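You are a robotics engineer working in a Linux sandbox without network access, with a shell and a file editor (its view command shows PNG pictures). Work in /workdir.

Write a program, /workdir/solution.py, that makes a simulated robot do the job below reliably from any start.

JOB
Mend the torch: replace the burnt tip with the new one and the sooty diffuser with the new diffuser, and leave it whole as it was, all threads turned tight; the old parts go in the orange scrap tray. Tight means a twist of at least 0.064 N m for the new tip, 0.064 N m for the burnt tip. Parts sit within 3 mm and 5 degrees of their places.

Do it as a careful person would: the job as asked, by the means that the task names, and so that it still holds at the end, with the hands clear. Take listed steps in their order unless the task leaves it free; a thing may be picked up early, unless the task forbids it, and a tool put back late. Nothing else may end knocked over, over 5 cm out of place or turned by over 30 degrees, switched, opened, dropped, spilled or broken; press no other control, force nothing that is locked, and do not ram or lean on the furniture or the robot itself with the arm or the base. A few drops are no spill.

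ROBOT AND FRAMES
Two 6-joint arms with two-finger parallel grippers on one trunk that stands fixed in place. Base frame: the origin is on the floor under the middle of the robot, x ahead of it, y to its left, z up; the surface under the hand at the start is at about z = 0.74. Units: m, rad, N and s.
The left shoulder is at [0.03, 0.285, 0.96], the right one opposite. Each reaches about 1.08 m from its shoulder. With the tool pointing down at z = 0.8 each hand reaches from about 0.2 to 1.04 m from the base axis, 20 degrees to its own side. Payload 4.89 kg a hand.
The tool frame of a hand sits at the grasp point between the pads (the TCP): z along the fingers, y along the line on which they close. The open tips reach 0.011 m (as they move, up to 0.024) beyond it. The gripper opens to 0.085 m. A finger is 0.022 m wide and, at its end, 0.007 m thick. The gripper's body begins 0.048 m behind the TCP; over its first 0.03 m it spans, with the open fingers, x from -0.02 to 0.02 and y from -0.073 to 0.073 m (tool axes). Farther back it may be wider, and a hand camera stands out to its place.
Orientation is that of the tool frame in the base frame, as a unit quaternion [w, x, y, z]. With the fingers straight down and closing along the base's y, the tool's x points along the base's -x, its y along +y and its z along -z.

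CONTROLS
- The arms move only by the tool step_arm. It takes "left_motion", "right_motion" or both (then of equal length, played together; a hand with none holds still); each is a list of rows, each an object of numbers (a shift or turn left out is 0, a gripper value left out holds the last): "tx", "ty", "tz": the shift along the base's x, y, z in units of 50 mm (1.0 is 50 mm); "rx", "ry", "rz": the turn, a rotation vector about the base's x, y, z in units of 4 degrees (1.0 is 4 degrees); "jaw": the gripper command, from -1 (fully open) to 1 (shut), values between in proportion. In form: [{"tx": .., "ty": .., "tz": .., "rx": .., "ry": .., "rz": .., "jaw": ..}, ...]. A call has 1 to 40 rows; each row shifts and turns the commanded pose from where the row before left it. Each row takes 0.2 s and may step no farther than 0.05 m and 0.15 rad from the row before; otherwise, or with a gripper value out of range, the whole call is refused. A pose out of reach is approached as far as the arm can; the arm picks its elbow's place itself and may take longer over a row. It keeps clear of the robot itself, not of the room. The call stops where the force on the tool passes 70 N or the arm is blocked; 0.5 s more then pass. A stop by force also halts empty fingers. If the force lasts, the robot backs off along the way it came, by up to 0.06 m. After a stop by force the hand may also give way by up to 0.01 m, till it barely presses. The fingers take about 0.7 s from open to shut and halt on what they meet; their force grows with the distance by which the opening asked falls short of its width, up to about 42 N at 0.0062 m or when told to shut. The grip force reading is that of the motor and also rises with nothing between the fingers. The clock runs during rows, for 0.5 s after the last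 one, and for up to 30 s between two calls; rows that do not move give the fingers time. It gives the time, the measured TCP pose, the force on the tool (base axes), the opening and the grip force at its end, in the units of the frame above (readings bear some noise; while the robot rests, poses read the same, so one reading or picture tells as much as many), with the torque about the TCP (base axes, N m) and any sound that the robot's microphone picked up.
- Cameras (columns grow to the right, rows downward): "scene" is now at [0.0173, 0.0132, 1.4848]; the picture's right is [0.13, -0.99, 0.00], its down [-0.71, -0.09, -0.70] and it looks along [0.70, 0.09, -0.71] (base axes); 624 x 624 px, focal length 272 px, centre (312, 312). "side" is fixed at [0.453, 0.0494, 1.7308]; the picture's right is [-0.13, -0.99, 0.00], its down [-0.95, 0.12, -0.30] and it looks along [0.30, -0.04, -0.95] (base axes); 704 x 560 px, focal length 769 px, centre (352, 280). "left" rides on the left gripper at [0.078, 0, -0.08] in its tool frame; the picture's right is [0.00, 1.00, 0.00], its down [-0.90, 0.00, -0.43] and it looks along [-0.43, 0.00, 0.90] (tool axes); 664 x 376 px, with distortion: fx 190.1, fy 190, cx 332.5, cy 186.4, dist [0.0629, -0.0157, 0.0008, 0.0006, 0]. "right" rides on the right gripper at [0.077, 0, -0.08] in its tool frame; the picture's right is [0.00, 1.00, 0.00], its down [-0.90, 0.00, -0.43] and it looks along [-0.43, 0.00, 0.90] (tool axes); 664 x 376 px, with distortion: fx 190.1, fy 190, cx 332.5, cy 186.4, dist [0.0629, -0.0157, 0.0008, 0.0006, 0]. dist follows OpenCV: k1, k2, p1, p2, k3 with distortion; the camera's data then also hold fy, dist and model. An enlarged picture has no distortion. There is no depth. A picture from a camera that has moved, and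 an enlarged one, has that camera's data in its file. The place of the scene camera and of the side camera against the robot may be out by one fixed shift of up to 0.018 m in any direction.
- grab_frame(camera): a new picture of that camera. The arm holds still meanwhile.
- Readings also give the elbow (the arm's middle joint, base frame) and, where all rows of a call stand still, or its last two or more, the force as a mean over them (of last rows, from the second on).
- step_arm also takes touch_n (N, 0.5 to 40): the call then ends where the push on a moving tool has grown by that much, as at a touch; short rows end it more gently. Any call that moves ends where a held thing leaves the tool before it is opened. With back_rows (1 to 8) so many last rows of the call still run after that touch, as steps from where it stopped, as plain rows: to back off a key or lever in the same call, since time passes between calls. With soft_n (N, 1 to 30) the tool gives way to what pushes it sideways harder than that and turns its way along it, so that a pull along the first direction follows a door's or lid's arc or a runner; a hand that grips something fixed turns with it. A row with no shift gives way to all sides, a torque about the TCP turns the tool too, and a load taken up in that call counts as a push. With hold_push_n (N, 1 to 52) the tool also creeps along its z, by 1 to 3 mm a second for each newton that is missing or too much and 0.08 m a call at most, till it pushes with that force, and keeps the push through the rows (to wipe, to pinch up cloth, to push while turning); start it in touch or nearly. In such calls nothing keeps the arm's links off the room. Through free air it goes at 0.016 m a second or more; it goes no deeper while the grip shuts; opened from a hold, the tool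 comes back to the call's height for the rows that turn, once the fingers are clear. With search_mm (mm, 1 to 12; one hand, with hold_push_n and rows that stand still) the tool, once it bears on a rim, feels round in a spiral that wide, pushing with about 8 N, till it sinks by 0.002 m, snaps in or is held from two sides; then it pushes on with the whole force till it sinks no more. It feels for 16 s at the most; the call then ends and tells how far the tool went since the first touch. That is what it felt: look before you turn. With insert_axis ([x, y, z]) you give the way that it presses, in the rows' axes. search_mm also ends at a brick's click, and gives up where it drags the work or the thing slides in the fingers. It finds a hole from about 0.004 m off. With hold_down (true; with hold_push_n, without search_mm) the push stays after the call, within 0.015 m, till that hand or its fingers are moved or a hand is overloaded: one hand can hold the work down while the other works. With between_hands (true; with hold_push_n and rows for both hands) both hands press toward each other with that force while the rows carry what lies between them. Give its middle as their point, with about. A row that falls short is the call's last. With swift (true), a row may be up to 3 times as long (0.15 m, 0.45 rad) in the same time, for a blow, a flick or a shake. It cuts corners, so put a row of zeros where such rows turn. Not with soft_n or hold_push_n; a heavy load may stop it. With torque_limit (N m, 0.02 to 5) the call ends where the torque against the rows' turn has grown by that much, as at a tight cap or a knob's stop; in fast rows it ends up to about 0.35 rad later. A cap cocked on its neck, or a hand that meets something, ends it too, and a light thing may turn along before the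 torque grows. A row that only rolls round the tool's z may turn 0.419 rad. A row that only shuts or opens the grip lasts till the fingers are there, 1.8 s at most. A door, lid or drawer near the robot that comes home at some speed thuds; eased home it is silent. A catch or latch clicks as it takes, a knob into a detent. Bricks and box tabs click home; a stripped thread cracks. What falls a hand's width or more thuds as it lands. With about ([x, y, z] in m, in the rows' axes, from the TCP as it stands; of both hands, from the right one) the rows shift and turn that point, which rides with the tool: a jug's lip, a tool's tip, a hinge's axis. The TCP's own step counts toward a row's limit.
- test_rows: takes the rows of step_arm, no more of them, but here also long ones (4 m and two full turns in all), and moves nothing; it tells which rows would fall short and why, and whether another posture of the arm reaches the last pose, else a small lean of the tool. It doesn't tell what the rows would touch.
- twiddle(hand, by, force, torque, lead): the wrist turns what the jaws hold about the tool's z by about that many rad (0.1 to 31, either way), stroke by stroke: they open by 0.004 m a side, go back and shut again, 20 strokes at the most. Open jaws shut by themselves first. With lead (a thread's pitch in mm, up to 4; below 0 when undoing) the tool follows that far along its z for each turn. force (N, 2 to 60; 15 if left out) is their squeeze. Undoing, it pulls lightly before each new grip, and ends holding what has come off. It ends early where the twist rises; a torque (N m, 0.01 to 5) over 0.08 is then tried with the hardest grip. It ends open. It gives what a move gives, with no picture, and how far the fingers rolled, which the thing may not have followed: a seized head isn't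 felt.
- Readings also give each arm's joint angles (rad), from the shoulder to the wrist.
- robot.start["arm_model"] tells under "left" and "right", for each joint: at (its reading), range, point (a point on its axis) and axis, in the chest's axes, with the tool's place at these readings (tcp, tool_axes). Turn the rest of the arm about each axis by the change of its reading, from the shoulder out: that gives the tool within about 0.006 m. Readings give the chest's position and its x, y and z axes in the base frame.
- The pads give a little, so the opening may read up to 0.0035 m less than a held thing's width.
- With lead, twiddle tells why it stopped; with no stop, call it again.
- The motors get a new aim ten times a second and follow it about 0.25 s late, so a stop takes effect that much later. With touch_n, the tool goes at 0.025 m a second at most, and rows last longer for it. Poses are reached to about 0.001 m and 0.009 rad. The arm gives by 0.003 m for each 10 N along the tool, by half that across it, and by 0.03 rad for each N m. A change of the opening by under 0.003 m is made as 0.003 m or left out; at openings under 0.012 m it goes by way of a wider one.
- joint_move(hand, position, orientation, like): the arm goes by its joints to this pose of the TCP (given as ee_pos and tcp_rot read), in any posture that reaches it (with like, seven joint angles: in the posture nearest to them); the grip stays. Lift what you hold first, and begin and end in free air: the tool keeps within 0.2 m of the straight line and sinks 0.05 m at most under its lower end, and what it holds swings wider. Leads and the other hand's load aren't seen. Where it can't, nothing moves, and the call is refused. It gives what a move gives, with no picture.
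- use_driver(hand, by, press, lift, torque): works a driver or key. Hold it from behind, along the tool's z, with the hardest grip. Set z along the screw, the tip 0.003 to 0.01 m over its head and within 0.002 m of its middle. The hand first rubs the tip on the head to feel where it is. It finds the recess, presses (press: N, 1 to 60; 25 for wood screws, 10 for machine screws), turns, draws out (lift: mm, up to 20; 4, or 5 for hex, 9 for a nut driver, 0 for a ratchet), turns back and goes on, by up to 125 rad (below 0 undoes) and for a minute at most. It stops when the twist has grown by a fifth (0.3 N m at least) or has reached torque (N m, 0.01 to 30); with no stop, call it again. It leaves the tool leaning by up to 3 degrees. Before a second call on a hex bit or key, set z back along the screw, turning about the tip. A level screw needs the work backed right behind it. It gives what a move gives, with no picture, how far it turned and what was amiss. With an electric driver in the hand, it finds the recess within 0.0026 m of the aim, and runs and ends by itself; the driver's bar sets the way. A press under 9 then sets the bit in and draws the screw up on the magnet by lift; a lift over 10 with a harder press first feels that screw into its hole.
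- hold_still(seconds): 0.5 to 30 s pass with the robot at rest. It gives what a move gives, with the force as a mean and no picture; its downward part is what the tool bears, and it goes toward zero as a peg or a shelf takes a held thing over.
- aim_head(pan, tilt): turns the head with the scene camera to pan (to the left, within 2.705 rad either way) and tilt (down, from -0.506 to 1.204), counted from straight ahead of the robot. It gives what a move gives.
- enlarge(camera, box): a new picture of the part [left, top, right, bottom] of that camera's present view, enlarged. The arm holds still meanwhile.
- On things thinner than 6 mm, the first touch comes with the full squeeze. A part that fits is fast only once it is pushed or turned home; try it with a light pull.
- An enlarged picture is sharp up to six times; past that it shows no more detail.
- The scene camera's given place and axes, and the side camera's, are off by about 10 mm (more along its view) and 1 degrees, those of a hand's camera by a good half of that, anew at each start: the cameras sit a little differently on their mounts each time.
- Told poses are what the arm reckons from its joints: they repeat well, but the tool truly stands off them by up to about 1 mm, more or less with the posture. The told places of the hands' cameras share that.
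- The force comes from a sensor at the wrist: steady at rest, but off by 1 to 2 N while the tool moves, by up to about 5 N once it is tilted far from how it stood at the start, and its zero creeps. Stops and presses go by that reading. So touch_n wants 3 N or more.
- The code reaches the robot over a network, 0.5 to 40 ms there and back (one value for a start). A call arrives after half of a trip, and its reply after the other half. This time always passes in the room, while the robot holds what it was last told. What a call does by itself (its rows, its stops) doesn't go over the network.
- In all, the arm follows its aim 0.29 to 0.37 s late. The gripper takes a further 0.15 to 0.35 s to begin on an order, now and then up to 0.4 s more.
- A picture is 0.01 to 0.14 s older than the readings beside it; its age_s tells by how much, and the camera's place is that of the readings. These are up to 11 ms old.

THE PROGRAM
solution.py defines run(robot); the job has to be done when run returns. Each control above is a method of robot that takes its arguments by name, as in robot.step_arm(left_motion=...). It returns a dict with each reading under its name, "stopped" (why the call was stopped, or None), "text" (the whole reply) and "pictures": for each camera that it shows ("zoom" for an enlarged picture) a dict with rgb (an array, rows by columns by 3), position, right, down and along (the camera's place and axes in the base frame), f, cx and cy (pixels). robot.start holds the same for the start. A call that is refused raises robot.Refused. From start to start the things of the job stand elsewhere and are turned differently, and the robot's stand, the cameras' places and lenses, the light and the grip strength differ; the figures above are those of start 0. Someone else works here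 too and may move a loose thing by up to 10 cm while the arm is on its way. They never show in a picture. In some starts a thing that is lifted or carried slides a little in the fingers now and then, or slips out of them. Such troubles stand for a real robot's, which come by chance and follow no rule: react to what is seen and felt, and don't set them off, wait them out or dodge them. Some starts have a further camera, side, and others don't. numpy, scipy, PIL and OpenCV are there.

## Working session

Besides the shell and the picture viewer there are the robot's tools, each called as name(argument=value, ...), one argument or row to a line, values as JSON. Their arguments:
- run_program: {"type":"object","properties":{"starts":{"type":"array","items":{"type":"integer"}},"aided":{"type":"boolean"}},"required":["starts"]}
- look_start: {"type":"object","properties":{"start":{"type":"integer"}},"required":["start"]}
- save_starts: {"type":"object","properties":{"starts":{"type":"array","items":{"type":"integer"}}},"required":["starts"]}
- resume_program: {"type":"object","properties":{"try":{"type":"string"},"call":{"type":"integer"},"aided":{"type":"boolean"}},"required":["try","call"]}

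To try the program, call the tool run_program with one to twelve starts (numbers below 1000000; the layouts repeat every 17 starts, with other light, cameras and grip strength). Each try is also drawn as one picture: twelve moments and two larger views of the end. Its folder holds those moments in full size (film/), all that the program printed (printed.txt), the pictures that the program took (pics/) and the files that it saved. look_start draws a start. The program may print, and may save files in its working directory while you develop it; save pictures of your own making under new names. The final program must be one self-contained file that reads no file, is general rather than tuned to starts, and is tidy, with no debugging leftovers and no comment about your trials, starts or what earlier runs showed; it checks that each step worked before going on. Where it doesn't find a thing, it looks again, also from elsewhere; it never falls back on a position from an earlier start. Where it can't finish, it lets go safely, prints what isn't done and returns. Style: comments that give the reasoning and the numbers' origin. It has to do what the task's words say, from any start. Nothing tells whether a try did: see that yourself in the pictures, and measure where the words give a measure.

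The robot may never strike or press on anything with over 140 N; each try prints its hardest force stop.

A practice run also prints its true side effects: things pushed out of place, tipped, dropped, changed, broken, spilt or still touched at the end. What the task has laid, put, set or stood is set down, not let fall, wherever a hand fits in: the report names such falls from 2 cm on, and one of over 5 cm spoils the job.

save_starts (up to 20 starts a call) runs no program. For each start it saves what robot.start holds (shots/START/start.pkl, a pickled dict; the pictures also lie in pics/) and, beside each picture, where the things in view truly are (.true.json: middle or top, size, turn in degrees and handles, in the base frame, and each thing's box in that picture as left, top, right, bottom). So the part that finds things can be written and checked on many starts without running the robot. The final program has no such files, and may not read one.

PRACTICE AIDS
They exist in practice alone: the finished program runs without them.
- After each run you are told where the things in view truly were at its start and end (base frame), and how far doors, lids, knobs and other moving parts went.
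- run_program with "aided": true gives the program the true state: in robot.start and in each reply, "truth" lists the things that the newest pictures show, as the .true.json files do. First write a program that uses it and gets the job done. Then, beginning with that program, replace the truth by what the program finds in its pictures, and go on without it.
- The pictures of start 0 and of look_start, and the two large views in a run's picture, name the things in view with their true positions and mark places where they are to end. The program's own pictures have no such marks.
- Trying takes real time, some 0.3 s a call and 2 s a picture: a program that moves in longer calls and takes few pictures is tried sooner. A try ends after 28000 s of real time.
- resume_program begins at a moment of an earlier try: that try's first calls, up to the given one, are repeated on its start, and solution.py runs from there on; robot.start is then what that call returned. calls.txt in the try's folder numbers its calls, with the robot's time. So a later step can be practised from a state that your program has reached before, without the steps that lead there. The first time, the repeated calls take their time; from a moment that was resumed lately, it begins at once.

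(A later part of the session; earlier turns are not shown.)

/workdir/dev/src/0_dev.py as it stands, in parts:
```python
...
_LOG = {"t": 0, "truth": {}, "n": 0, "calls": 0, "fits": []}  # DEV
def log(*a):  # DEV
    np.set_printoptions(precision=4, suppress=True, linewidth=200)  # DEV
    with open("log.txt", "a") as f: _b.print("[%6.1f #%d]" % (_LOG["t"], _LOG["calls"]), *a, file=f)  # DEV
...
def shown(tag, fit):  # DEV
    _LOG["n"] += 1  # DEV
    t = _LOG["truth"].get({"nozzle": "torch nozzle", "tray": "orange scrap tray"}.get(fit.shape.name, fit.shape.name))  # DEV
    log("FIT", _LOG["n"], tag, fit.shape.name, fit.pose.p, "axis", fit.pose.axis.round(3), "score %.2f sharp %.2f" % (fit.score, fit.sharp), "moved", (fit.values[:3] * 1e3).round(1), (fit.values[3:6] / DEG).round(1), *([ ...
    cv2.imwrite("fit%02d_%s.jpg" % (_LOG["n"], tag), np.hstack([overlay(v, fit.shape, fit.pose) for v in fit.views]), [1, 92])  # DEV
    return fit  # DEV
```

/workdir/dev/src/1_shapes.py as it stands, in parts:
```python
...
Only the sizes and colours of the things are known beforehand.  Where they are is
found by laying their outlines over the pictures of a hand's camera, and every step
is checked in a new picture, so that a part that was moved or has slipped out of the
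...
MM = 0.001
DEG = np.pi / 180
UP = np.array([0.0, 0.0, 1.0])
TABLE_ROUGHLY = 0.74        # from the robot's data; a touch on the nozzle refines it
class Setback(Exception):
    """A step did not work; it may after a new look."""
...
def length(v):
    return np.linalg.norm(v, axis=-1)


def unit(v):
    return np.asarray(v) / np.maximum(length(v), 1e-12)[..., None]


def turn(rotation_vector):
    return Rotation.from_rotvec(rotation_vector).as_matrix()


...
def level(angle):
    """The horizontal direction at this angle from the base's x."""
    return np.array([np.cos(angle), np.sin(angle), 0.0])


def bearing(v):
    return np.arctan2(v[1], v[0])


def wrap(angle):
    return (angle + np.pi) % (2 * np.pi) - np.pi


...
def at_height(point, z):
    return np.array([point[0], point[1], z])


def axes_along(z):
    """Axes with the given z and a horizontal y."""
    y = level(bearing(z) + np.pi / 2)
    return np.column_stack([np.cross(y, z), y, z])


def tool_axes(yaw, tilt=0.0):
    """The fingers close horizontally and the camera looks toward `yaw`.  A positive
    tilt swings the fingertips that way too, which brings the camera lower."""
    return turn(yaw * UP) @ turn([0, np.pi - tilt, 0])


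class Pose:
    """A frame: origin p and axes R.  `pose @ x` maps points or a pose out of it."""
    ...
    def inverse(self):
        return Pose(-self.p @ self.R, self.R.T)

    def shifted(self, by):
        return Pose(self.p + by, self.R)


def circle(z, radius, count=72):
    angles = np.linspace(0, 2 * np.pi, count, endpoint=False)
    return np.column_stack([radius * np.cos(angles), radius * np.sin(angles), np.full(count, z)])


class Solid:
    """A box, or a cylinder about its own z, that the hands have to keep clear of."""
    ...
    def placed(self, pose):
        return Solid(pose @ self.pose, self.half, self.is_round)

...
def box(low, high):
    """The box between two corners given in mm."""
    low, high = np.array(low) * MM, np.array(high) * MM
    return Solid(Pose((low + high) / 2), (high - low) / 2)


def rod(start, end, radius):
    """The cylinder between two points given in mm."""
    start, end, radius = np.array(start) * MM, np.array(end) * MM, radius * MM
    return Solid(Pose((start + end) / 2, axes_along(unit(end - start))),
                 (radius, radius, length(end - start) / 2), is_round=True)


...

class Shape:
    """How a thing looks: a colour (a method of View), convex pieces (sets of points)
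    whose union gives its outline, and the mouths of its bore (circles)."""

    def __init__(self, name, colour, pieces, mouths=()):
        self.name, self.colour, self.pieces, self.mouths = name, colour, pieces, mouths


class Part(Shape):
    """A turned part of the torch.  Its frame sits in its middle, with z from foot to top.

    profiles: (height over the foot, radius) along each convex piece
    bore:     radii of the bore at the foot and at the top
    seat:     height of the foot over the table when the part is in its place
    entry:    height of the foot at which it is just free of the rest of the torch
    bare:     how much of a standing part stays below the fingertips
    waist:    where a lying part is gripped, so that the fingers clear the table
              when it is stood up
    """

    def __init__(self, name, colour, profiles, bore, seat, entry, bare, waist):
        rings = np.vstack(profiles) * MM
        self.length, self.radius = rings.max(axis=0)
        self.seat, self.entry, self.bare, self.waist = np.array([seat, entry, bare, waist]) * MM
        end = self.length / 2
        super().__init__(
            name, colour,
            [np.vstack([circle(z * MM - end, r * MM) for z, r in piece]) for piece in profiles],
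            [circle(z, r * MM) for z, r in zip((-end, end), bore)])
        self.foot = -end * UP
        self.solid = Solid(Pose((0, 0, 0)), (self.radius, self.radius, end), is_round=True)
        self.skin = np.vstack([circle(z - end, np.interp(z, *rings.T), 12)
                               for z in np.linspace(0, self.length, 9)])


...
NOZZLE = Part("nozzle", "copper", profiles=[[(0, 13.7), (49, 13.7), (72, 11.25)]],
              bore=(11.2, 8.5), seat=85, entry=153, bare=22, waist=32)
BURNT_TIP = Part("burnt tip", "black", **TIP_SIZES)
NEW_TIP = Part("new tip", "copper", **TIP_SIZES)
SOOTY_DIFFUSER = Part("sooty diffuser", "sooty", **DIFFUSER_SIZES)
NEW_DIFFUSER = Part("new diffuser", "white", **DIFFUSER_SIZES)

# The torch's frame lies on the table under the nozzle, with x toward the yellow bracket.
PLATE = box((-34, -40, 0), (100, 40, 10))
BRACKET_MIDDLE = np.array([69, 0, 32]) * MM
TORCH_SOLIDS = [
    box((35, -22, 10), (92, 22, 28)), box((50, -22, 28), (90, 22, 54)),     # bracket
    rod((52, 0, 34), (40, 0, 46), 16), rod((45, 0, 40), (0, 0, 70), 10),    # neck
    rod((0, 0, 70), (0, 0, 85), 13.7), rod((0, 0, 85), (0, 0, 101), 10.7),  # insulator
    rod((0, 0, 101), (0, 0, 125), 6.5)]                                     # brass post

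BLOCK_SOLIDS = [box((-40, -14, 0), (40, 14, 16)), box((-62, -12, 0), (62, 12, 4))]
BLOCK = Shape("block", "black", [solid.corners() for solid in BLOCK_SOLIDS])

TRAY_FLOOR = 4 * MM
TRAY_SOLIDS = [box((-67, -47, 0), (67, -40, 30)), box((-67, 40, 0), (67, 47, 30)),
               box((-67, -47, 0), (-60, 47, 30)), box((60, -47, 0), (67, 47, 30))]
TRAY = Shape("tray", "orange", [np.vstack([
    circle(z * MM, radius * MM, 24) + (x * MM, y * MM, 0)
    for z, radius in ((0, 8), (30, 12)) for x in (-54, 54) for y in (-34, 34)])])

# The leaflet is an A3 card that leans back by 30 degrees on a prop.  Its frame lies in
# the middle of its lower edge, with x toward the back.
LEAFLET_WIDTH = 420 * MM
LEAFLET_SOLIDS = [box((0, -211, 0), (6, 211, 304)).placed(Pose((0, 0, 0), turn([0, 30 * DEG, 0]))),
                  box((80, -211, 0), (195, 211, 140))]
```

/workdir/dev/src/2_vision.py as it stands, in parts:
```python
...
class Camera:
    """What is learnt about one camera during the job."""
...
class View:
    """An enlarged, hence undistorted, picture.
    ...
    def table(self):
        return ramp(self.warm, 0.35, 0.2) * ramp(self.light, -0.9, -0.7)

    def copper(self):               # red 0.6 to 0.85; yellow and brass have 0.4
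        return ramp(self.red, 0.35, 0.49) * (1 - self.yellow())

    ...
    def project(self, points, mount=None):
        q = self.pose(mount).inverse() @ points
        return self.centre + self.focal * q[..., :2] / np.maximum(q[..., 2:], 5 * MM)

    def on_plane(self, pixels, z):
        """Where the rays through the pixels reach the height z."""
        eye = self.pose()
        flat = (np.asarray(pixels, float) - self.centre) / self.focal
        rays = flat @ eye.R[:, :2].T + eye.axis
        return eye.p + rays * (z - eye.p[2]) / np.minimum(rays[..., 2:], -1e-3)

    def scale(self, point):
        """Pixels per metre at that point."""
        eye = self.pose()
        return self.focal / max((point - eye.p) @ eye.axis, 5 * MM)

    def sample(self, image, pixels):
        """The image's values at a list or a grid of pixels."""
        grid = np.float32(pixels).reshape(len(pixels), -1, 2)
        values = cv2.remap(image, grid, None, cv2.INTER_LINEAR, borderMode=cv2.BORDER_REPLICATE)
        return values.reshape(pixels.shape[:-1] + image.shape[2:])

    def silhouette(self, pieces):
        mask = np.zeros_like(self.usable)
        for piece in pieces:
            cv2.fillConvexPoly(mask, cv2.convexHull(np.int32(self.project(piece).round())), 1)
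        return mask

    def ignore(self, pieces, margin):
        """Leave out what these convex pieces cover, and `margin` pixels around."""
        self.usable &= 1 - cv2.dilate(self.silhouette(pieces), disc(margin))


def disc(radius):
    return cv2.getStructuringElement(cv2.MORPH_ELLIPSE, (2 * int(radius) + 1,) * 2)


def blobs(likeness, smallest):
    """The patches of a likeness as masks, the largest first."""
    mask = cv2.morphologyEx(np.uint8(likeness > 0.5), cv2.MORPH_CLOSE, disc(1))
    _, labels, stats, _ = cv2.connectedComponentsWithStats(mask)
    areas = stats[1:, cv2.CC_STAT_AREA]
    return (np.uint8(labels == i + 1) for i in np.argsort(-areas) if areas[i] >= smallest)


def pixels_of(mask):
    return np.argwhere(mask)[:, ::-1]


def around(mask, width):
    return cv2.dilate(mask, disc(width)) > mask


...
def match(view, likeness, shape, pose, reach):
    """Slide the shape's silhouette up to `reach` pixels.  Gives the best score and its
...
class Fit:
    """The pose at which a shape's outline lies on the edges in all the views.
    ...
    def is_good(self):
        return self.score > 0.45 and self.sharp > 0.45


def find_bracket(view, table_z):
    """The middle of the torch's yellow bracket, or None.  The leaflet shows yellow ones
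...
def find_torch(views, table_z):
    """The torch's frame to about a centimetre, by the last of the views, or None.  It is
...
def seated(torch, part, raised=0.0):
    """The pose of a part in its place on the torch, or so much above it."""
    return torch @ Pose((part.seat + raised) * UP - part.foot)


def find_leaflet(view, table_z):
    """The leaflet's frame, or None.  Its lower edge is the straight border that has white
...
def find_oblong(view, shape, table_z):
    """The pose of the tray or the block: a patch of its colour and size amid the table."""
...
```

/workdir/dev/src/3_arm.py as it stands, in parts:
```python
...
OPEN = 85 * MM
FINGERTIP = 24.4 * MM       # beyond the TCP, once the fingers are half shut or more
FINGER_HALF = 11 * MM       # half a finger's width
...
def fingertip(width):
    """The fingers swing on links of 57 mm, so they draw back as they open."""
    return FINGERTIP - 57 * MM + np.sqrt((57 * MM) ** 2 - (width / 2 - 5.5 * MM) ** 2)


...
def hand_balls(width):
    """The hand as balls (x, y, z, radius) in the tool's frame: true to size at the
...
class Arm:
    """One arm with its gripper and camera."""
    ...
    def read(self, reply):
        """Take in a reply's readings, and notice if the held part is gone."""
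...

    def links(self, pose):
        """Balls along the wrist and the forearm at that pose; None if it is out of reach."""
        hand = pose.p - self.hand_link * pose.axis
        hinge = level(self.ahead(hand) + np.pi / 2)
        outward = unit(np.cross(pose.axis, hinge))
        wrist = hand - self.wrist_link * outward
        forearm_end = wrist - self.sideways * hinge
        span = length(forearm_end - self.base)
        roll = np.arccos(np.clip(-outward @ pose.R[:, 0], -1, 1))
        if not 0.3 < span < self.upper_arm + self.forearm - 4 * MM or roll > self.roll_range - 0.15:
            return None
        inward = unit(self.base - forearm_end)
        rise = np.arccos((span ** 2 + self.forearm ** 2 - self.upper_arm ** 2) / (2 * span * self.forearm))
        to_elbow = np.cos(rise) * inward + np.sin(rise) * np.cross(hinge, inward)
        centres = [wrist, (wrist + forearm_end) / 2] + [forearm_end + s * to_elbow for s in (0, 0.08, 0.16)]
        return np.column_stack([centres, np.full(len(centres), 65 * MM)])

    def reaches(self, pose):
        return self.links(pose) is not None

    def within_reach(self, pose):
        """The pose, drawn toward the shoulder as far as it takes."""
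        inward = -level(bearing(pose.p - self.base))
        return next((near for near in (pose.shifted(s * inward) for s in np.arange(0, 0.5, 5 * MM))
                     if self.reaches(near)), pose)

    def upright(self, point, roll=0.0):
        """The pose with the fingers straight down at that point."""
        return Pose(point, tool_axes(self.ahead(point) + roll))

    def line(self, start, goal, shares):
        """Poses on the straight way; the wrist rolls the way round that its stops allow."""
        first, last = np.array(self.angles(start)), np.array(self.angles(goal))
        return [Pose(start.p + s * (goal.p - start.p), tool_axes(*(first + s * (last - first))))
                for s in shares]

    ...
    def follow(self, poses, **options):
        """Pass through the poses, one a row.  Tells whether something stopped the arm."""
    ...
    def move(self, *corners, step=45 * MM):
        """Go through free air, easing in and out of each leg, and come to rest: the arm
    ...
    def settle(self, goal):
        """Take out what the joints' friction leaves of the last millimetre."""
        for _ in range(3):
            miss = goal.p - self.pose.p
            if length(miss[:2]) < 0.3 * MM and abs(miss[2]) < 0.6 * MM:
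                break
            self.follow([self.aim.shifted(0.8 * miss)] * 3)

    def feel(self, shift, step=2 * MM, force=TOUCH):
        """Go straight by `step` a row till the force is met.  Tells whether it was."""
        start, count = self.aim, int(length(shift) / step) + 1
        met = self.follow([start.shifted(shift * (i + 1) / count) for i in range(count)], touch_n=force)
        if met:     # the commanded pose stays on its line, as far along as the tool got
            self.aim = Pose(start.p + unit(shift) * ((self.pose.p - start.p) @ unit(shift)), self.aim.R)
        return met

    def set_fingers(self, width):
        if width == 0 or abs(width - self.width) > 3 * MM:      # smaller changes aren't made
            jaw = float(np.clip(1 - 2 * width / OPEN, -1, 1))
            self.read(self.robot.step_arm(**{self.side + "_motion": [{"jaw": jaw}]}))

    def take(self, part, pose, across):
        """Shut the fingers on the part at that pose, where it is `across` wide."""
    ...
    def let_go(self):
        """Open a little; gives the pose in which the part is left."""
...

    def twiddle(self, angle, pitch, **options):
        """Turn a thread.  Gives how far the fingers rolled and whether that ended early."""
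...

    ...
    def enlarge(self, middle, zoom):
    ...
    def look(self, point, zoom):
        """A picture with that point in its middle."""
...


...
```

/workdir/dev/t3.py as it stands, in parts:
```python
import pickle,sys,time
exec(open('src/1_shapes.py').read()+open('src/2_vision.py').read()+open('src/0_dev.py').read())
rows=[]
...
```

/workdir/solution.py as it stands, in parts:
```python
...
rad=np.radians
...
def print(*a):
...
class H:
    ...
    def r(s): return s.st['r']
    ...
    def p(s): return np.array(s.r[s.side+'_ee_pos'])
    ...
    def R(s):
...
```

```bash
cd /workdir/dev; python3 - <<'E'
s=open('src/1_shapes.py').read()
a=s.index('class Shape:'); b=s.index('class Part(Shape)')
s=s[:a]+'''class Shape:
    """A thing: its colour (a method of View), the solids that it fills, convex pieces
    (sets of points) whose union gives its outline, and the mouths of its bore."""

    def __init__(self, name, colour, solids, pieces=None, mouths=()):
        self.name, self.colour, self.solids, self.mouths = name, colour, solids, mouths
        self.pieces = pieces or [solid.corners() for solid in solids]


'''+s[b:]
s=s.replace('''            name, colour,
            [np.vstack''','''            name, colour, [Solid(Pose((0, 0, 0)), (self.radius, self.radius, end), is_round=True)],
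            [np.vstack''')
s=s.replace('''        self.solid = Solid(Pose((0, 0, 0)), (self.radius, self.radius, end), is_round=True)
''','')
a=s.index("# The torch's frame lies")
s=s[:a]+'''# The torch's frame lies on the table under the nozzle, with x toward the yellow bracket.
PLATE_TOP = 10 * MM
PLATE = Shape("plate", "foreign", [box((-34, -40, 0), (100, 40, 10))])
BRACKET_MIDDLE = np.array([69, 0, 32]) * MM
TORCH = Shape("torch", "yellow", [
    box((35, -22, 10), (92, 22, 28)), box((50, -22, 28), (90, 22, 54)),     # bracket
    rod((52, 0, 34), (40, 0, 46), 16), rod((45, 0, 40), (0, 0, 70), 10),    # neck
    rod((0, 0, 70), (0, 0, 85), 13.7), rod((0, 0, 85), (0, 0, 101), 10.7),  # insulator
    rod((0, 0, 101), (0, 0, 125), 6.5)])                                    # brass post

# A drilled block that is bolted to the table by two ears.
BLOCK = Shape("block", "black", [box((-40, -14, 0), (40, 14, 16)), box((-62, -12, 0), (62, 12, 4))])

TRAY_FLOOR = 4 * MM
TRAY_INSIDE = box((-62, -42, 0), (62, 42, 30))
TRAY = Shape("tray", "orange",
             [box((-67, -47, 0), (67, -40, 30)), box((-67, 40, 0), (67, 47, 30)),
              box((-67, -47, 0), (-60, 47, 30)), box((60, -47, 0), (67, 47, 30))],
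             [np.vstack([circle(z * MM, radius * MM, 24) + (x * MM, y * MM, 0)
                         for z, radius in ((0, 8), (30, 12)) for x in (-54, 54) for y in (-34, 34)])])

# The leaflet is an A3 card that leans back by 30 degrees on a prop.  Its frame lies in
# the middle of its lower edge, with x toward the back.
LEAFLET_WIDTH = 420 * MM
LEAFLET = Shape("leaflet", "white", [
    box((0, -211, 0), (6, 211, 304)).placed(Pose((0, 0, 0), turn([0, 30 * DEG, 0]))),
    box((80, -211, 0), (195, 211, 140))])


'''
open('src/1_shapes.py','w').write(s)

s=open('src/2_vision.py').read()
s=s.replace('''    def copper(self): ''','''    def foreign(self):
        return 1 - self.table()

    def copper(self): ''')
open('src/2_vision.py','w').write(s.rstrip()+'\n\n\n')

s=open('src/3_arm.py').read()
s=s.replace('''    def links(self, pose):
        """Balls along the wrist and the forearm at that pose; None if it is out of reach."""''','''    def links(self, pose, spare=0):
        """Balls along the wrist and the forearm at that pose, or None if it is out of reach.
        With `spare`, the elbow and the roll have to stay a little short of their ends."""''')
s=s.replace('''        if not 0.3 < span < self.upper_arm + self.forearm - 4 * MM or roll > self.roll_range - 0.15:
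''','''        if (not 0.3 < span < self.upper_arm + self.forearm - (3 + 2 * spare) * MM
                or roll > self.roll_range - 0.2 * spare):
''')
s=s.replace('''        return self.links(pose) is not None
''','''        return self.links(pose, spare=1) is not None

    def balls(self, poses, width):
        """The room that the arm and its load take up at these poses; None if it can't get there."""
        links = [self.links(pose) for pose in poses]
        if any(link is None for link in links):
            return None
        hand = hand_balls(width)
        if self.held:
            hand = np.vstack([hand, np.pad(self.in_hand @ self.held.skin, ((0, 0), (0, 1)))])
        return np.vstack(links + [np.column_stack([pose @ hand[:, :3], hand[:, 3]]) for pose in poses])
''')
open('src/3_arm.py','w').write(s)
E
cat > src/4_bench.py <<'E'
# --------------------------------------------------------------------------- bench

ROLLS = [0.0] + [side * roll * DEG for roll in range(15, 151, 15) for side in (1, -1)]
OVERHEAD = NOZZLE.length + 12 * MM      # a hand this high clears any loose thing, seen or not


def lowest(balls):
    return (balls[:, 2] - balls[:, 3]).min()


class Bench:
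    """Where the things were last seen, and what room that leaves an arm."""

    def __init__(self):
        self.table_z = TABLE_ROUGHLY
        self.places = {}            # shape: pose; a part that is held or lost has none

    def room(self, balls, but=()):
        """The least distance from the balls to any thing."""
        return min((solid.placed(pose).distance(balls[:, :3]) - balls[:, 3]).min()
                   for shape, pose in self.places.items() if shape not in but for solid in shape.solids)

    def in_tray(self, point):
        inside = TRAY_INSIDE.placed(self.places[TRAY])
        return inside.distance(at_height(point, inside.pose.p[2])[None])[0] < 0

    def on_torch(self, pose):
        offset = pose.p - self.places[TORCH].p
        return length(offset[:2]) < 25 * MM and offset[2] > NOZZLE.seat

    def floors(self, point):
        """The heights on which a part may rest at that point."""
        if self.in_tray(point):
            return [self.table_z + TRAY_FLOOR]
        plate = PLATE.solids[0].placed(self.places[PLATE])
        if plate.distance(at_height(point, plate.pose.p[2])[None])[0] < 10 * MM:
            return [self.table_z, self.table_z + PLATE_TOP]
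        return [self.table_z]

    def sweep(self, arm, start, goal):
        """The balls along a straight move, in steps of 12 mm and 0.08 rad."""
        swing = length(np.subtract(arm.angles(goal), arm.angles(start)))
        count = int(max(length(goal.p - start.p) / (12 * MM), swing / 0.08)) + 2
        return arm.balls(arm.line(start, goal, np.linspace(0, 1, count)[1:]), arm.width)

    def route(self, arm, goal):
        """The corners of a clear way, or None: up as far as need be, across, and down."""
        ends = arm.aim, goal
        for height in np.arange(min(end.p[2] for end in ends), self.table_z + 0.42, 15 * MM):
            first, last = (end if end.p[2] >= height else arm.within_reach(Pose(at_height(end.p, height), end.R))
                           for end in ends)
            across = self.sweep(arm, first, last)
            if across is None or lowest(across) < self.table_z + OVERHEAD or self.room(across) < 10 * MM:
                continue
            down = self.sweep(arm, last, goal)
            if down is not None and self.room(down) > 4 * MM:
                return [corner for corner in (first, last) if corner not in ends] + [goal]
        return None

    def approach(self, arm, pose, width, rise, but=()):
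        """A route to `rise` above the pose, if the hand can go straight down to it from
        there with the fingers that wide apart; else None."""
        column = [pose.shifted(z * UP) for z in np.linspace(0, rise, 4)]
        if not all(map(arm.reaches, column)):
            return None
        balls = arm.balls(column, width)
        if lowest(balls) < self.table_z - MM or self.room(balls, but) < 2.5 * MM:
            return None
        return self.route(arm, column[-1])

    def viewpoints(self, arm, point):
        """Two poses, 60 degrees of roll or more apart, that give a free view of the point."""
        rated = []
        for height, roll in itertools.product((0.105, 0.14, 0.18, 0.22), np.arange(-150, 151, 30) * DEG):
            pose = arm.within_reach(arm.upright(at_height(point, self.table_z + height), roll))
            if arm.reaches(pose) and self.room(arm.balls([pose], OPEN)) > 12 * MM:
                sight = unit((pose @ arm.eye).p - point)
                beam = np.array([[*(point + s * sight), 12 * MM] for s in np.arange(0.02, 0.17, 0.01)])
                hidden = self.room(beam, but=[PLATE]) < 0
                rated.append((hidden + height + 0.01 * abs(roll), roll, pose))
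        pairs = [(a, b) for a, b in itertools.combinations(rated, 2) if abs(a[1] - b[1]) > 59 * DEG]
        if not pairs:
            return []
        best = min(pairs, key=lambda pair: pair[0][0] + pair[1][0])
        return [pose for _, _, pose in sorted(best, key=lambda view: -view[0])]

    def sightings(self, view, part):
        """Points at which a patch of the part's colour and size lies on the bench."""
        ground = np.maximum(view.table(), view.silhouette(
            [self.places[shape] @ piece for shape in (PLATE, TRAY) for piece in shape.pieces]))
        top_area, side_area = np.pi * part.radius ** 2, 2 * part.radius * part.length
        rated = []
        for blob in itertools.islice(blobs(view.likeness(part), 12), 40):
            point = view.on_plane(pixels_of(blob).mean(axis=0), self.table_z + part.length / 3)
            area = blob.sum() / view.scale(point) ** 2
            if 0.4 * top_area < area < 2 * (top_area + side_area) and ground[around(blob, 5)].mean() > 0.3:
                rated.append((abs(np.log(area / side_area)), point))
        return [point for _, point in sorted(rated, key=lambda sighting: sighting[0])]

    def hide_others(self, view, part):
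        """Blank out the known things that might be taken for the part."""
        alike = {"copper": (NOZZLE, NEW_TIP, TRAY), "black": (BLOCK, TORCH, NOZZLE),
                 "white": (TORCH, SOOTY_DIFFUSER), "sooty": (TORCH, NOZZLE, NEW_DIFFUSER)}
        for shape in alike[part.colour] + (LEAFLET,):
            if shape in self.places and shape is not part:
                pose = self.places[shape]
                view.ignore([pose @ piece for piece in shape.pieces], min(2 + 2 * MM * view.scale(pose.p), 10))


def attitudes(part, point, floor):
    """The poses in which the part can rest there: standing, upside down, or lying."""
    poses = [Pose(at_height(point, floor + part.length / 2))]
    if not part.reversible:
        poses.append(Pose(poses[0].p, turn([np.pi, 0, 0])))
    return poses + [Pose(at_height(point, floor + part.radius), axes_along(level(yaw * DEG)))
                    for yaw in range(0, 180 if part.reversible else 360, 15)]


def grasps(arm, part, pose):
    """Poses of the tool that have the part between the pads, with its width between them.

    Best is a grip from above along the axis.  Next come grips from which a quarter turn
    stands the part up or lays it down; the camera would hit the table beyond 35 degrees
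    of tilt its way, so that turn is split into 30 and 60.  Last come those that merely
    get the part out of a tight or distant spot.
    """
    if abs(pose.axis[2]) > 0.7:
        depth = 10 * MM                                     # of the fingertips below `point`
        point = pose.p + (part.bare + depth - part.length / 2) * UP
        tilts = (0, 15, 30, -30) if pose.axis[2] > 0 else (30, -60, 0)
        options = [(arm.ahead(point) + roll, tilt, 2 * part.radius) for tilt in tilts for roll in ROLLS]
    else:
        depth = min(part.radius - MM, 10 * MM)
        point, heading = pose @ (part.foot + part.waist * UP), bearing(pose.axis)
        options = [(heading + np.pi, 30, 2 * part.radius), (heading, -60, 2 * part.radius)]
        options += [(heading + quarters * np.pi / 2, tilt, across)
                    for both, across in (((2, 0), 2 * part.radius), ((1, 3), part.length))
                    for tilt in (0, 15, -15, 30, -30, -60) for quarters in both]
    for yaw, tilt, across in options:
        # A tilted pad holds with its lowest corner: `point` lies `inset` from the pad's side.
        sin, cos = abs(np.sin(tilt * DEG)), np.cos(tilt * DEG)
        inset = depth / max(2 * sin, depth / FINGER_HALF)
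        on_pad = np.sign(tilt) * (FINGER_HALF - inset), 0, fingertip(across) - (depth - inset * sin) / cos
        axes = tool_axes(yaw, tilt * DEG)
        yield Pose((pose.p if across == part.length else point) - axes @ on_pad, axes), across


def standing_tilt(arm):
    """The tilt of the tool at which the held part is upright."""
    return np.arctan2(-arm.in_hand.axis[0], -arm.in_hand.axis[2])


def resting_poses(arm, spots):
    """Poses of the tool that rest the held part on one of the spots: standing if the grip
    allows, else lying, else at whatever tilt gets the hand there."""
    tilts = [wrap(standing_tilt(arm) + quarter * np.pi / 2) for quarter in (0, 1, -1)]
    tilts = [tilt for tilt in tilts if -68 * DEG < tilt < 38 * DEG and abs(arm.in_hand.axis[1]) < 0.7]
    for tilt, spot, roll in itertools.product(tilts + [0, 15 * DEG, 30 * DEG], spots, ROLLS):
        axes = tool_axes(arm.ahead(spot) + roll, tilt)
        part = Pose((0, 0, 0), axes) @ arm.in_hand
        yield Pose(spot - at_height(part.p, (part @ arm.held.skin)[:, 2].min()), axes)


E
cat > src/5_job.py <<'E'
# ----------------------------------------------------------------------------- job

PITCH = 1.25 * MM           # the tip's thread is M8
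TIGHT = 0.064               # N m, from the task
TWIST = 0.10                # N m aimed at: the reading is good to 0.01, so this is well over


class Job:
    """The steps of the repair.  Each may be begun again after a setback."""

    def __init__(self, robot):
        self.robot = robot
        self.bench = Bench()
        self.places = self.bench.places
        self.lost_at = {}           # part: where it left the fingers
        self.arms = [Arm(robot, side) for side in ("left", "right")]
        self.arm = self.arms[1]

    # Getting about.

    def travel(self, goal):
        corners = self.bench.route(self.arm, goal)
        if not corners:
            raise Setback("there is no clear way for the arm")
        self.arm.move(*corners)

    def hover(self, point, height, roll=0.0):
        """Bring the hand that high over the table, as near the point as it reaches."""
        self.travel(self.arm.within_reach(self.arm.upright(at_height(point, self.bench.table_z + height), roll)))
        if not self.arm.held:
            self.arm.set_fingers(OPEN)

    def overview(self, point, roll=0.0, zoom=1.0):
        self.hover(point, 0.22, roll)
        return self.arm.look(at_height(point, self.bench.table_z), zoom)

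    def park(self, arm):
        """Beside the trunk, where the arm hides nothing from the head."""
        goal = Pose((0.3, np.sign(arm.base[1]) * 0.62, 1.1), tool_axes(0))
        arm.move(*(self.places and self.bench.route(arm, goal) or [goal]))

    # Finding the fixed things.

    def survey(self):
        bench = self.bench
        for arm in self.arms:
            self.park(arm)
        head, torch, leaflet = self.look_round()
        self.places.update({TORCH: torch, PLATE: torch, NOZZLE: seated(torch, NOZZLE), LEAFLET: leaflet})
        # The hand on the nozzle's side of the bracket does the work.
        self.arm = min(self.arms, key=lambda arm: length(arm.base - torch @ (-0.1, 0, 0)))
        short_of_torch = torch.p - 0.06 * level(self.arm.ahead(torch.p))
        self.hover(short_of_torch, 0.27)
        view = self.arm.look(torch.p, 1)
        torch = find_torch([head, view], bench.table_z)
        if not torch:
            raise Setback("the hand's camera does not show the torch")
        self.places.update({TORCH: torch, PLATE: torch, NOZZLE: seated(torch, NOZZLE)})

        axis = at_height(self.gauge_nozzle(), bench.table_z)
        view = self.overview(short_of_torch)
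        plate = max((Fit([view], PLATE, Pose(axis, turn(yaw * DEG * UP) @ torch.R), 0, (0, 0, 10 * DEG), reach=0)
                     for yaw in (-20, -10, 0, 10, 20)), key=lambda fit: fit.score + fit.sharp)
        shown("plate", plate)  # DEV
        torch = plate.pose
        # The head's camera is off by much the same for everything near the torch.
        slip = torch @ BRACKET_MIDDLE - find_bracket(head, bench.table_z)
        self.places.update({TORCH: torch, PLATE: torch, LEAFLET: leaflet.shifted(slip)})
        self.places.update({part: seated(torch, part) for part in (NOZZLE, BURNT_TIP, SOOTY_DIFFUSER)})
        for shape in (TRAY, BLOCK):
            near, far = (find_oblong(v, shape, bench.table_z) for v in (view, head))
            if near or far:
                self.places[shape] = near or far.shifted(slip)
        if TRAY not in self.places:
            self.find_tray()
        log("SURVEY", {s.name: (p.p, round(bearing(p.R[:, 0]) / DEG)) for s, p in self.places.items()}, self.places[LEAFLET] @ (0.0965, 0, 0))  # DEV
        # A careful hand makes sure of the spares before it takes anything apart.
        for part in (NEW_TIP, NEW_DIFFUSER):
            self.find(part)

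    def look_round(self):
        """Turn the head till it sees the torch and the leaflet."""
        for pan, tilt in itertools.product((0, 0.5, -0.5), (0.8, 0.65)):
            self.robot.aim_head(pan=pan, tilt=tilt)
            height, width = self.robot.start["pictures"]["scene"]["rgb"].shape[:2]
            middle = [width // 6, height // 6, 5 * width // 6, 5 * height // 6]
            head = View(self.robot.enlarge(camera="scene", box=middle)["pictures"]["zoom"], Camera())
            torch, leaflet = find_torch([head], self.bench.table_z), find_leaflet(head, self.bench.table_z)
            if torch and leaflet:
                return head, torch, leaflet
        raise Setback("the torch is not in sight")

    def gauge_nozzle(self):
        """Find the torch's axis and height, and with them how the hand's camera sits.

        The camera may be 7 mm off its told place.  That error turns with the wrist and
        the nozzle does not, so pictures from all round tell the two apart.  The height
        comes from a touch on the nozzle's rim.
        """
        arm, nozzle = self.arm, self.places[NOZZLE]
        top = NOZZLE.seat + NOZZLE.length
        self.hover(nozzle.p, top + 45 * MM)
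        nozzle = Fit([arm.look(nozzle.p, 2)], NOZZLE, nozzle, (20 * MM, 20 * MM, 0), reach=35 * MM).pose
        self.places[NOZZLE] = nozzle
        views = []
        for roll in (-120 * DEG, 120 * DEG, 0):
            self.hover(nozzle.p, top + 33 * MM, roll)
            views.append(arm.look(nozzle.p + 8 * MM * UP, 3.5))
        for side in (-1, 1):        # pictures off the middle show how the camera is turned
            self.hover(nozzle.p + 70 * MM * level(arm.ahead(nozzle.p) + side * 120 * DEG), top + (55 + 20 * side) * MM)
            views.append(arm.look(nozzle.p + 8 * MM * UP, 3.5))
        fit = Fit(views, NOZZLE, nozzle, (20 * MM, 20 * MM, 5 * MM), reach=20 * MM, calibrate=True)
        shown("cal", fit)  # DEV
        if not fit.is_good():
            raise Setback("the nozzle does not look as it should")

        self.places[NOZZLE] = fit.pose
        self.travel(arm.upright(fit.pose @ -NOZZLE.foot + (FINGERTIP + 14 * MM) * UP))
        arm.set_fingers(14 * MM)                            # both fingertips over the rim
        if not arm.feel(-24 * MM * UP, step=1.2 * MM):
            raise Setback("the fingers did not meet the nozzle")
        self.bench.table_z = arm.pose.p[2] - FINGERTIP - top
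        arm.move(arm.aim.shifted(15 * MM * UP))
        guess = Pose(at_height(fit.pose.p, self.bench.table_z + top - NOZZLE.length / 2))
        fit = Fit(views, NOZZLE, guess, (20 * MM, 20 * MM, 0), reach=5 * MM, calibrate=True)
        shown("cal2", fit); log("table", self.bench.table_z, "mount", arm.camera.mount[:3] * 1e3, arm.camera.mount[3:] / DEG)  # DEV
        arm.camera.calibrated, self.places[NOZZLE] = True, fit.pose
        return fit.pose.p

    # Finding the loose things.

    def stations(self, first):
        """Points to look down on, and the roll for it: that one, then ever farther round
        the torch, facing it so as to see behind it."""
        torch = self.places[TORCH].p
        ahead = self.arm.ahead(torch)
        yield first, 0.0
        for distance, angles in ((0.15, (-90, 90, 180)), (0.38, (-80, -130, 180, 130, 80))):
            for angle in angles:
                yield torch + distance * level(ahead + angle * DEG), wrap(angle * DEG + np.pi)

    def views_round(self, first, zoom):
        for point, roll in self.stations(first):
            goal = self.arm.within_reach(self.arm.upright(at_height(point, self.bench.table_z + 0.22), roll))
            if self.bench.route(self.arm, goal):
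                yield self.overview(point, roll, zoom)

    def find_tray(self):
        """Look where the tray is now.  What stands in it has gone with it."""
        before = self.places.get(TRAY)
        for view in self.views_round((before or self.places[TORCH]).p, 1):
            tray = find_oblong(view, TRAY, self.bench.table_z)
            if tray:
                if before:
                    tray = tray if tray.R[:, 0] @ before.R[:, 0] > 0 else Pose(tray.p, turn(np.pi * UP) @ tray.R)
                    for part in (BURNT_TIP, SOOTY_DIFFUSER):
                        if part in self.places and self.bench.in_tray(self.places[part].p):
                            self.places[part] = tray @ before.inverse() @ self.places[part]
                log("TRAY", tray.p, round(bearing(tray.R[:, 0]) / DEG))  # DEV
                self.places[TRAY] = tray
                return tray
        raise Setback("the tray is not in sight")

    def find(self, part):
        """Look where the part is now: first where it was last, then all round."""
        last = self.places.pop(part, None)
        hint = last or self.lost_at.get(part)
        log("FIND", part.name, hint and hint.p)  # DEV
        pose = None
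        if hint and self.bench.on_torch(hint):
            pose = self.find_on_torch(part)
        elif last:
            pose = self.locate(part, last.p)
        if not pose:
            self.lost_at[part] = hint
            pose = self.search(part, (hint or self.places[TORCH]).p)
        self.places[part] = pose
        return pose

    def find_on_torch(self, part):
        """The part's pose if it is on the torch's axis, home or not; else None."""
        home = seated(self.places[TORCH], part)
        for roll in (0, 70 * DEG):
            self.hover(home.p, 0.21, roll)
            fit = Fit([self.arm.look(home.p + 8 * MM * UP, zoom_for(part))], part, home,
                      (0.3 * MM, 0.3 * MM, 10 * MM), (2 * DEG, 2 * DEG, 0), reach=8 * MM)
            shown("ontorch", fit)  # DEV
            if fit.is_good():
                return fit.pose
        return None

    def search(self, part, first):
        refuted = []
        for view in self.views_round(first, 1):
            self.bench.hide_others(view, part)
            log("sightings", self.bench.sightings(view, part))  # DEV
            for point in self.bench.sightings(view, part)[:4]:
                if sum(length(point - other) < 15 * MM for other in refuted) < 2:
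                    pose = self.locate(part, point)
                    if pose:
                        return pose
                    refuted.append(point)
        raise Setback("the %s is nowhere in sight" % part.name)

    def locate(self, part, point):
        """The part's pose from two close pictures, or None if it is not at that point."""
        floors = self.bench.floors(point)
        guesses = attitudes(part, point, np.mean(floors))
        views, scores = [], np.zeros(len(guesses))
        for viewpoint in self.bench.viewpoints(self.arm, point):
            if not self.bench.route(self.arm, viewpoint):
                return None
            self.travel(viewpoint)
            self.arm.set_fingers(OPEN)
            view = self.arm.look(point, zoom_for(part))
            self.bench.hide_others(view, part)
            likeness, reach = view.likeness(part), int(25 * MM * view.scale(point))
            here = np.array([match(view, likeness, part, guess, reach)[0] for guess in guesses])
            log("locate", part.name, point, here.round(2))  # DEV
            if here.max() < 0.3:
                return None
            views.append(view)
            scores += here
        if not views:
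            return None
        fit = max((Fit(views, part, guesses[i], (15 * MM, 15 * MM, 15 * MM),
                       (8 * DEG, 3 * DEG, 0) if abs(guesses[i].axis[2]) < 0.7 else 0, reach=25 * MM)
                   for i in {0, *np.argsort(-scores)[:3]}), key=lambda fit: fit.score + fit.sharp)
        shown("locate", fit)  # DEV
        if not fit.is_good():
            return None
        # The floor's height is known better than two pictures give it.
        gap = min(((fit.pose @ part.skin)[:, 2].min() - floor for floor in floors), key=abs)
        return fit.pose.shifted(-gap * UP) if gap < 4 * MM else fit.pose

    # Taking and putting.

    def pick_up(self, part):
        """Take the part from where it has just been found."""
        arm, pose = self.arm, self.places[part]
        if self.bench.on_torch(pose):
            return self.take_off(part)
        heights = (pose @ part.skin)[:, 2]
        rise = np.ptp(heights) + 12 * MM
        but = [part, PLATE] if heights.min() > self.bench.table_z + PLATE_TOP - 2 * MM else [part]
        for (grasp, across), spare in itertools.product(grasps(arm, part, pose), (20 * MM, 7 * MM)):
            corners = self.bench.approach(arm, grasp, min(across + spare, OPEN), rise, but)
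            if corners:
                break
        else:
            raise Setback("the hand cannot get at the " + part.name)
        log("GRASP", part.name, grasp.p, np.array(arm.angles(grasp)) / DEG, across, spare)  # DEV
        arm.set_fingers(across + spare)
        self.travel(corners[-1])
        arm.settle(corners[-1])
        # It may have been moved, or have rolled on, while the arm was on its way.
        view = arm.look(pose.p, zoom_for(part))
        self.bench.hide_others(view, part)
        fit = Fit([view], part, pose, MM, reach=0)
        shown("hover", fit)  # DEV
        if fit.score < 0.3 or length(fit.pose.p - pose.p) > 2.5 * MM:
            raise Setback("the %s has moved" % part.name)
        if arm.feel(-rise * UP, step=4 * MM):
            if arm.pose.p[2] > grasp.p[2] + 3 * MM:
                raise Setback("the fingers met something beside the " + part.name)
            arm.move(arm.aim.shifted(MM * UP))              # that was the table
        arm.take(part, pose, across)
        del self.places[part]
        self.check_grip()  # DEV
        arm.move(arm.aim.shifted(rise * UP), step=15 * MM)

    def grip_on_torch(self, part):
        """Bring the open fingers down round a part on the torch."""
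        arm, torch = self.arm, self.places[TORCH]
        pose = Pose(at_height(torch.p, self.places[part].p[2]))
        grasp = arm.upright(pose @ part.foot + (part.bare + FINGERTIP) * UP)
        rise = part.length - part.bare + 14 * MM
        self.travel(grasp.shifted(rise * UP))
        arm.set_fingers(2 * part.radius + 14 * MM)
        if arm.feel(-rise * UP, step=5 * MM, force=6):
            raise Setback("the fingers met something beside the " + part.name)
        arm.settle(grasp)
        return pose

    def take_off(self, part):
        arm = self.arm
        pose = self.grip_on_torch(part)
        if part in (BURNT_TIP, NEW_TIP):
            start = arm.pose
            # The thread has about four and a half turns, and one call does two and a half.
            if not any(arm.twiddle(-31, PITCH)[1] and arm.width < 2 * part.radius + 2 * MM for _ in range(4)):
                raise Setback("the %s does not come off its thread" % part.name)
            pose = pose.shifted(arm.pose.p - start.p)
        arm.take(part, pose, 2 * part.radius)
        del self.places[part]
        # Push fits yield to 24 N at most; nothing else should hold at all.
        way = part.entry + 12 * MM - (pose @ part.foot - self.places[TORCH].p)[2]
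        if arm.feel(way * UP, step=3 * MM, force=35 if part is NOZZLE else 12):
            self.places[part] = arm.let_go()
            raise Setback("the %s sticks" % part.name)

    def put_down(self, spots):
        """Lower the held part on to the first of the spots that has room, and leave it there."""
        arm, part = self.arm, self.arm.held
        rise = 36 * MM                                      # over the tray's rim
        for rest in resting_poses(arm, spots):
            corners = self.bench.approach(arm, rest, arm.width + 12 * MM, rise)
            if corners:
                break
        else:
            raise Setback("there is no room to put the %s down" % part.name)
        log("PUT", part.name, rest.p, np.array(arm.angles(rest)) / DEG)  # DEV
        arm.move(*corners)
        if (arm.feel(-20 * MM * UP, step=4 * MM) or not arm.feel(-(16 * MM + part.length / 2) * UP, step=1.2 * MM)):
            raise Setback("the %s did not touch down where it should" % part.name)
        arm.move(arm.aim.shifted(0.5 * MM * UP))            # a part under a push would spring away
        self.places[part] = arm.let_go()
        arm.move(arm.within_reach(arm.aim.shifted((part.length + 5 * MM) * UP)), step=15 * MM)

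    def set_aside(self):
        """Put the held part on a bare patch of the table, between the torch and the robot."""
        torch = self.places[TORCH].p
        middle = torch - 0.19 * level(self.arm.ahead(torch))
        view = self.overview(middle)
        grid = np.array([(x, y, 0) for x in np.linspace(-1, 1, 21) for y in np.linspace(-1, 1, 21)])
        grid = grid[np.argsort(length(grid))][:np.sum(length(grid) <= 1)]
        bare = cv2.blur(view.table() * view.usable, (3, 3))
        self.put_down([spot for spot in middle + 0.25 * grid
                       if view.sample(bare, view.project(spot + 60 * MM * grid)).min() > 0.4][:30])

    def check_grip(self):
        """Look whether the held part has slid.  Tells whether it is still along the tool's axis."""
        arm, part = self.arm, self.arm.held
        expected = arm.pose @ arm.in_hand
        fit = Fit([arm.look(expected.p, 0.8 * zoom_for(part))], part, expected, (1 * MM, 1 * MM, 4 * MM), (4 * DEG, 4 * DEG, 0), reach=12 * MM)
        shown("inhand", fit); seen = arm.pose.inverse() @ fit.pose; log("INHAND", part.name, "exp", arm.in_hand.p * 1e3, arm.in_hand.axis, "seen", seen.p * 1e3, seen.axis, "foot diff", (seen @ part.foot - arm.in_hand @ part.foot) * 1e3)  # DEV
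        return arm.in_hand.axis[2] < -np.cos(3 * DEG) and abs(arm.in_hand.p[0]) < 1.5 * MM

    def insert(self, part, bears_at):
        """Fetch the part and lower it on to the torch, till it bears that far above its seat."""
        arm, torch = self.arm, self.places[TORCH]
        over = torch @ ((part.entry + 12 * MM) * UP)
        for _ in range(5):
            if arm.held is not part:
                self.pick_up(part)
            if abs(standing_tilt(arm)) < 3 * DEG and abs(arm.in_hand.axis[1]) < 0.7:
                axes = arm.upright(over).R
                self.travel(Pose(over - axes @ (arm.in_hand @ part.foot), axes))
                if self.check_grip():
                    break
            self.set_aside()
            self.find(part)
        else:
            raise Setback("the %s does not sit straight in the fingers" % part.name)

        def raised():
            return (arm.pose @ arm.in_hand).p[2] - seated(torch, part).p[2]

        arm.move(arm.aim.shifted(-8 * MM * UP))
        arm.settle(Pose(over - 8 * MM * UP - arm.pose.R @ (arm.in_hand @ part.foot)))
        arm.feel(-(raised() + 3 * MM) * UP, step=1.2 * MM)
        log("INSERT", part.name, "raised", raised() * 1e3)  # DEV
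        if raised() > bears_at + 1.5 * MM:
            raise Setback("the %s does not go on" % part.name)
        return raised

    # The steps.

    def remove_nozzle(self):
        if not self.arm.held and self.bench.on_torch(self.find(NOZZLE)):
            self.take_off(NOZZLE)
        if self.arm.held:
            self.set_aside()

    def discard(self, part):
        if not self.arm.held and not self.bench.in_tray(self.find(part).p):
            self.pick_up(part)
        if self.arm.held:
            tray = self.find_tray()
            side = 1 if part is BURNT_TIP else -1           # leave room for the fingers between the two
            self.put_down([tray @ (side * x * MM, 0, TRAY_FLOOR) for x in (20, -20, 0, 35, -35)])
        self.find_tray()
        if not self.bench.in_tray(self.find(part).p):
            raise Setback("the %s is not in the tray" % part.name)

    def is_home(self, part):
        pose = self.find(part)
        log("HOME?", part.name, (pose.p - seated(self.places[TORCH], part).p) * 1e3)  # DEV
        return length(pose.p - seated(self.places[TORCH], part).p) < 2 * MM

    def withdraw(self, part):
        if self.arm.held:
            self.places[part] = self.arm.let_go()
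        self.arm.move(self.arm.aim.shifted((part.length - part.bare + 12 * MM) * UP), step=15 * MM)
        if not self.is_home(part):
            raise Setback("the %s is not home" % part.name)

    def fit_diffuser(self):
        if not self.arm.held and self.is_home(NEW_DIFFUSER):
            return
        self.insert(NEW_DIFFUSER, 0)
        self.withdraw(NEW_DIFFUSER)

    def fit_tip(self):
        arm = self.arm
        if not arm.held and self.is_home(NEW_TIP):
            self.grip_on_torch(NEW_TIP)
        else:
            self.insert(NEW_TIP, 6.5 * MM)
            arm.held, self.places[NEW_TIP] = None, seated(self.places[TORCH], NEW_TIP)
        any(arm.twiddle(31, PITCH, torque=TWIST)[1] for _ in range(3))
        arm.set_fingers(0)
        zero = np.mean([arm.rest() or arm.twist for _ in range(3)])
        twists = []
        for _ in range(15):
            arm.follow([Pose(arm.aim.p, turn(-DEG * UP) @ arm.aim.R)] * 2)
            twists.append(arm.twist - zero)
            if np.mean(twists[-2:]) > TWIST:
                break
        log("PROOF", zero, np.round(twists, 3))  # DEV
        arm.set_fingers(arm.width + 10 * MM)
        self.withdraw(NEW_TIP)

    def fit_nozzle(self):
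        if not self.arm.held and self.is_home(NOZZLE):
            return
        raised = self.insert(NOZZLE, 13 * MM)
        self.arm.feel(-25 * MM * UP, step=1.5 * MM, force=26)
        log("PRESSED", raised() * 1e3, self.arm.heard)  # DEV
        self.withdraw(NOZZLE)

    def recover(self):
        arm = self.arm
        if not arm.held:
            arm.set_fingers(arm.width + 10 * MM)
        high = arm.within_reach(Pose(at_height(arm.aim.p, max(arm.aim.p[2], self.bench.table_z + 0.22)), arm.aim.R))
        arm.move(high, step=15 * MM)

    def attempt(self, step, *arguments):
        for remaining in reversed(range(6)):
            try:
                log("STEP", step.__name__, *[a.name for a in arguments])  # DEV
                return step(*arguments)
            except Setback as setback:
                log("SETBACK", setback)  # DEV
                if isinstance(setback, Slipped):
                    self.lost_at[setback.part] = Pose(setback.point)
                if not remaining:
                    raise
                self.recover()


def run(robot):
    job = Job(robot)
    try:
        job.attempt(job.survey)
        job.attempt(job.remove_nozzle)
        job.attempt(job.discard, BURNT_TIP)
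        job.attempt(job.discard, SOOTY_DIFFUSER)
        job.attempt(job.fit_diffuser)
        job.attempt(job.fit_tip)
        job.attempt(job.fit_nozzle)
        print("done")
    except Setback as setback:
        print("not done:", setback)
    job.park(job.arm)
E
python3 - <<'E'
s=open('src/1_shapes.py').read()
s=s.replace("        self.foot = -end * UP\n","        self.foot = -end * UP\n        self.reversible = len(set(bore)) == 1       # both ends are alike\n")
open('src/1_shapes.py','w').write(s)
s=open('src/2_vision.py').read()
s=s.replace("def disc(radius):",'''def zoom_for(part):
    """The enlargement that shows a part with some 30 mm around it from 0.17 m."""
    return 0.34 / (part.length + 55 * MM)


def disc(radius):''')
open('src/2_vision.py','w').write(s)
E
cat > src/9_dev.py <<'E'
_run = run  # DEV
class _Count:  # DEV
    def __init__(s, r): s._r = r; s.start = r.start; s.Refused = r.Refused  # DEV
    def __getattr__(s, n):  # DEV
        def f(**k):  # DEV
            _LOG["calls"] += 1  # DEV
            return getattr(s._r, n)(**k)  # DEV
        return f  # DEV
def run(robot):  # DEV
    t0 = _time.process_time()  # DEV
    _run(_Count(robot))  # DEV
    print("sim %.0f s, cpu %.0f s, calls %d" % (_LOG["t"], _time.process_time() - t0, _LOG["calls"]))  # DEV
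    print("".join(l for l in open("log.txt") if "SETBACK" in l)[-900:])  # DEV
E
cat > build.sh <<'E'
#!/bin/bash
# build.sh [final | extra.py]
cd /workdir/dev/src
if [ "$1" = final ]; then cat [1-8]_*.py | grep -v '# DEV$' > /workdir/solution.py
else cat 1_*.py 0_dev.py [2-8]_*.py ${1:+../$1} 9_dev.py > /workdir/solution.py; fi
python3 -c "import sys; sys.path.insert(0,'/workdir'); sys.dont_write_bytecode=True; import solution" && wc -l /workdir/solution.py
E
chmod +x build.sh; ./build.sh
```

```text
1510 /workdir/solution.py
```

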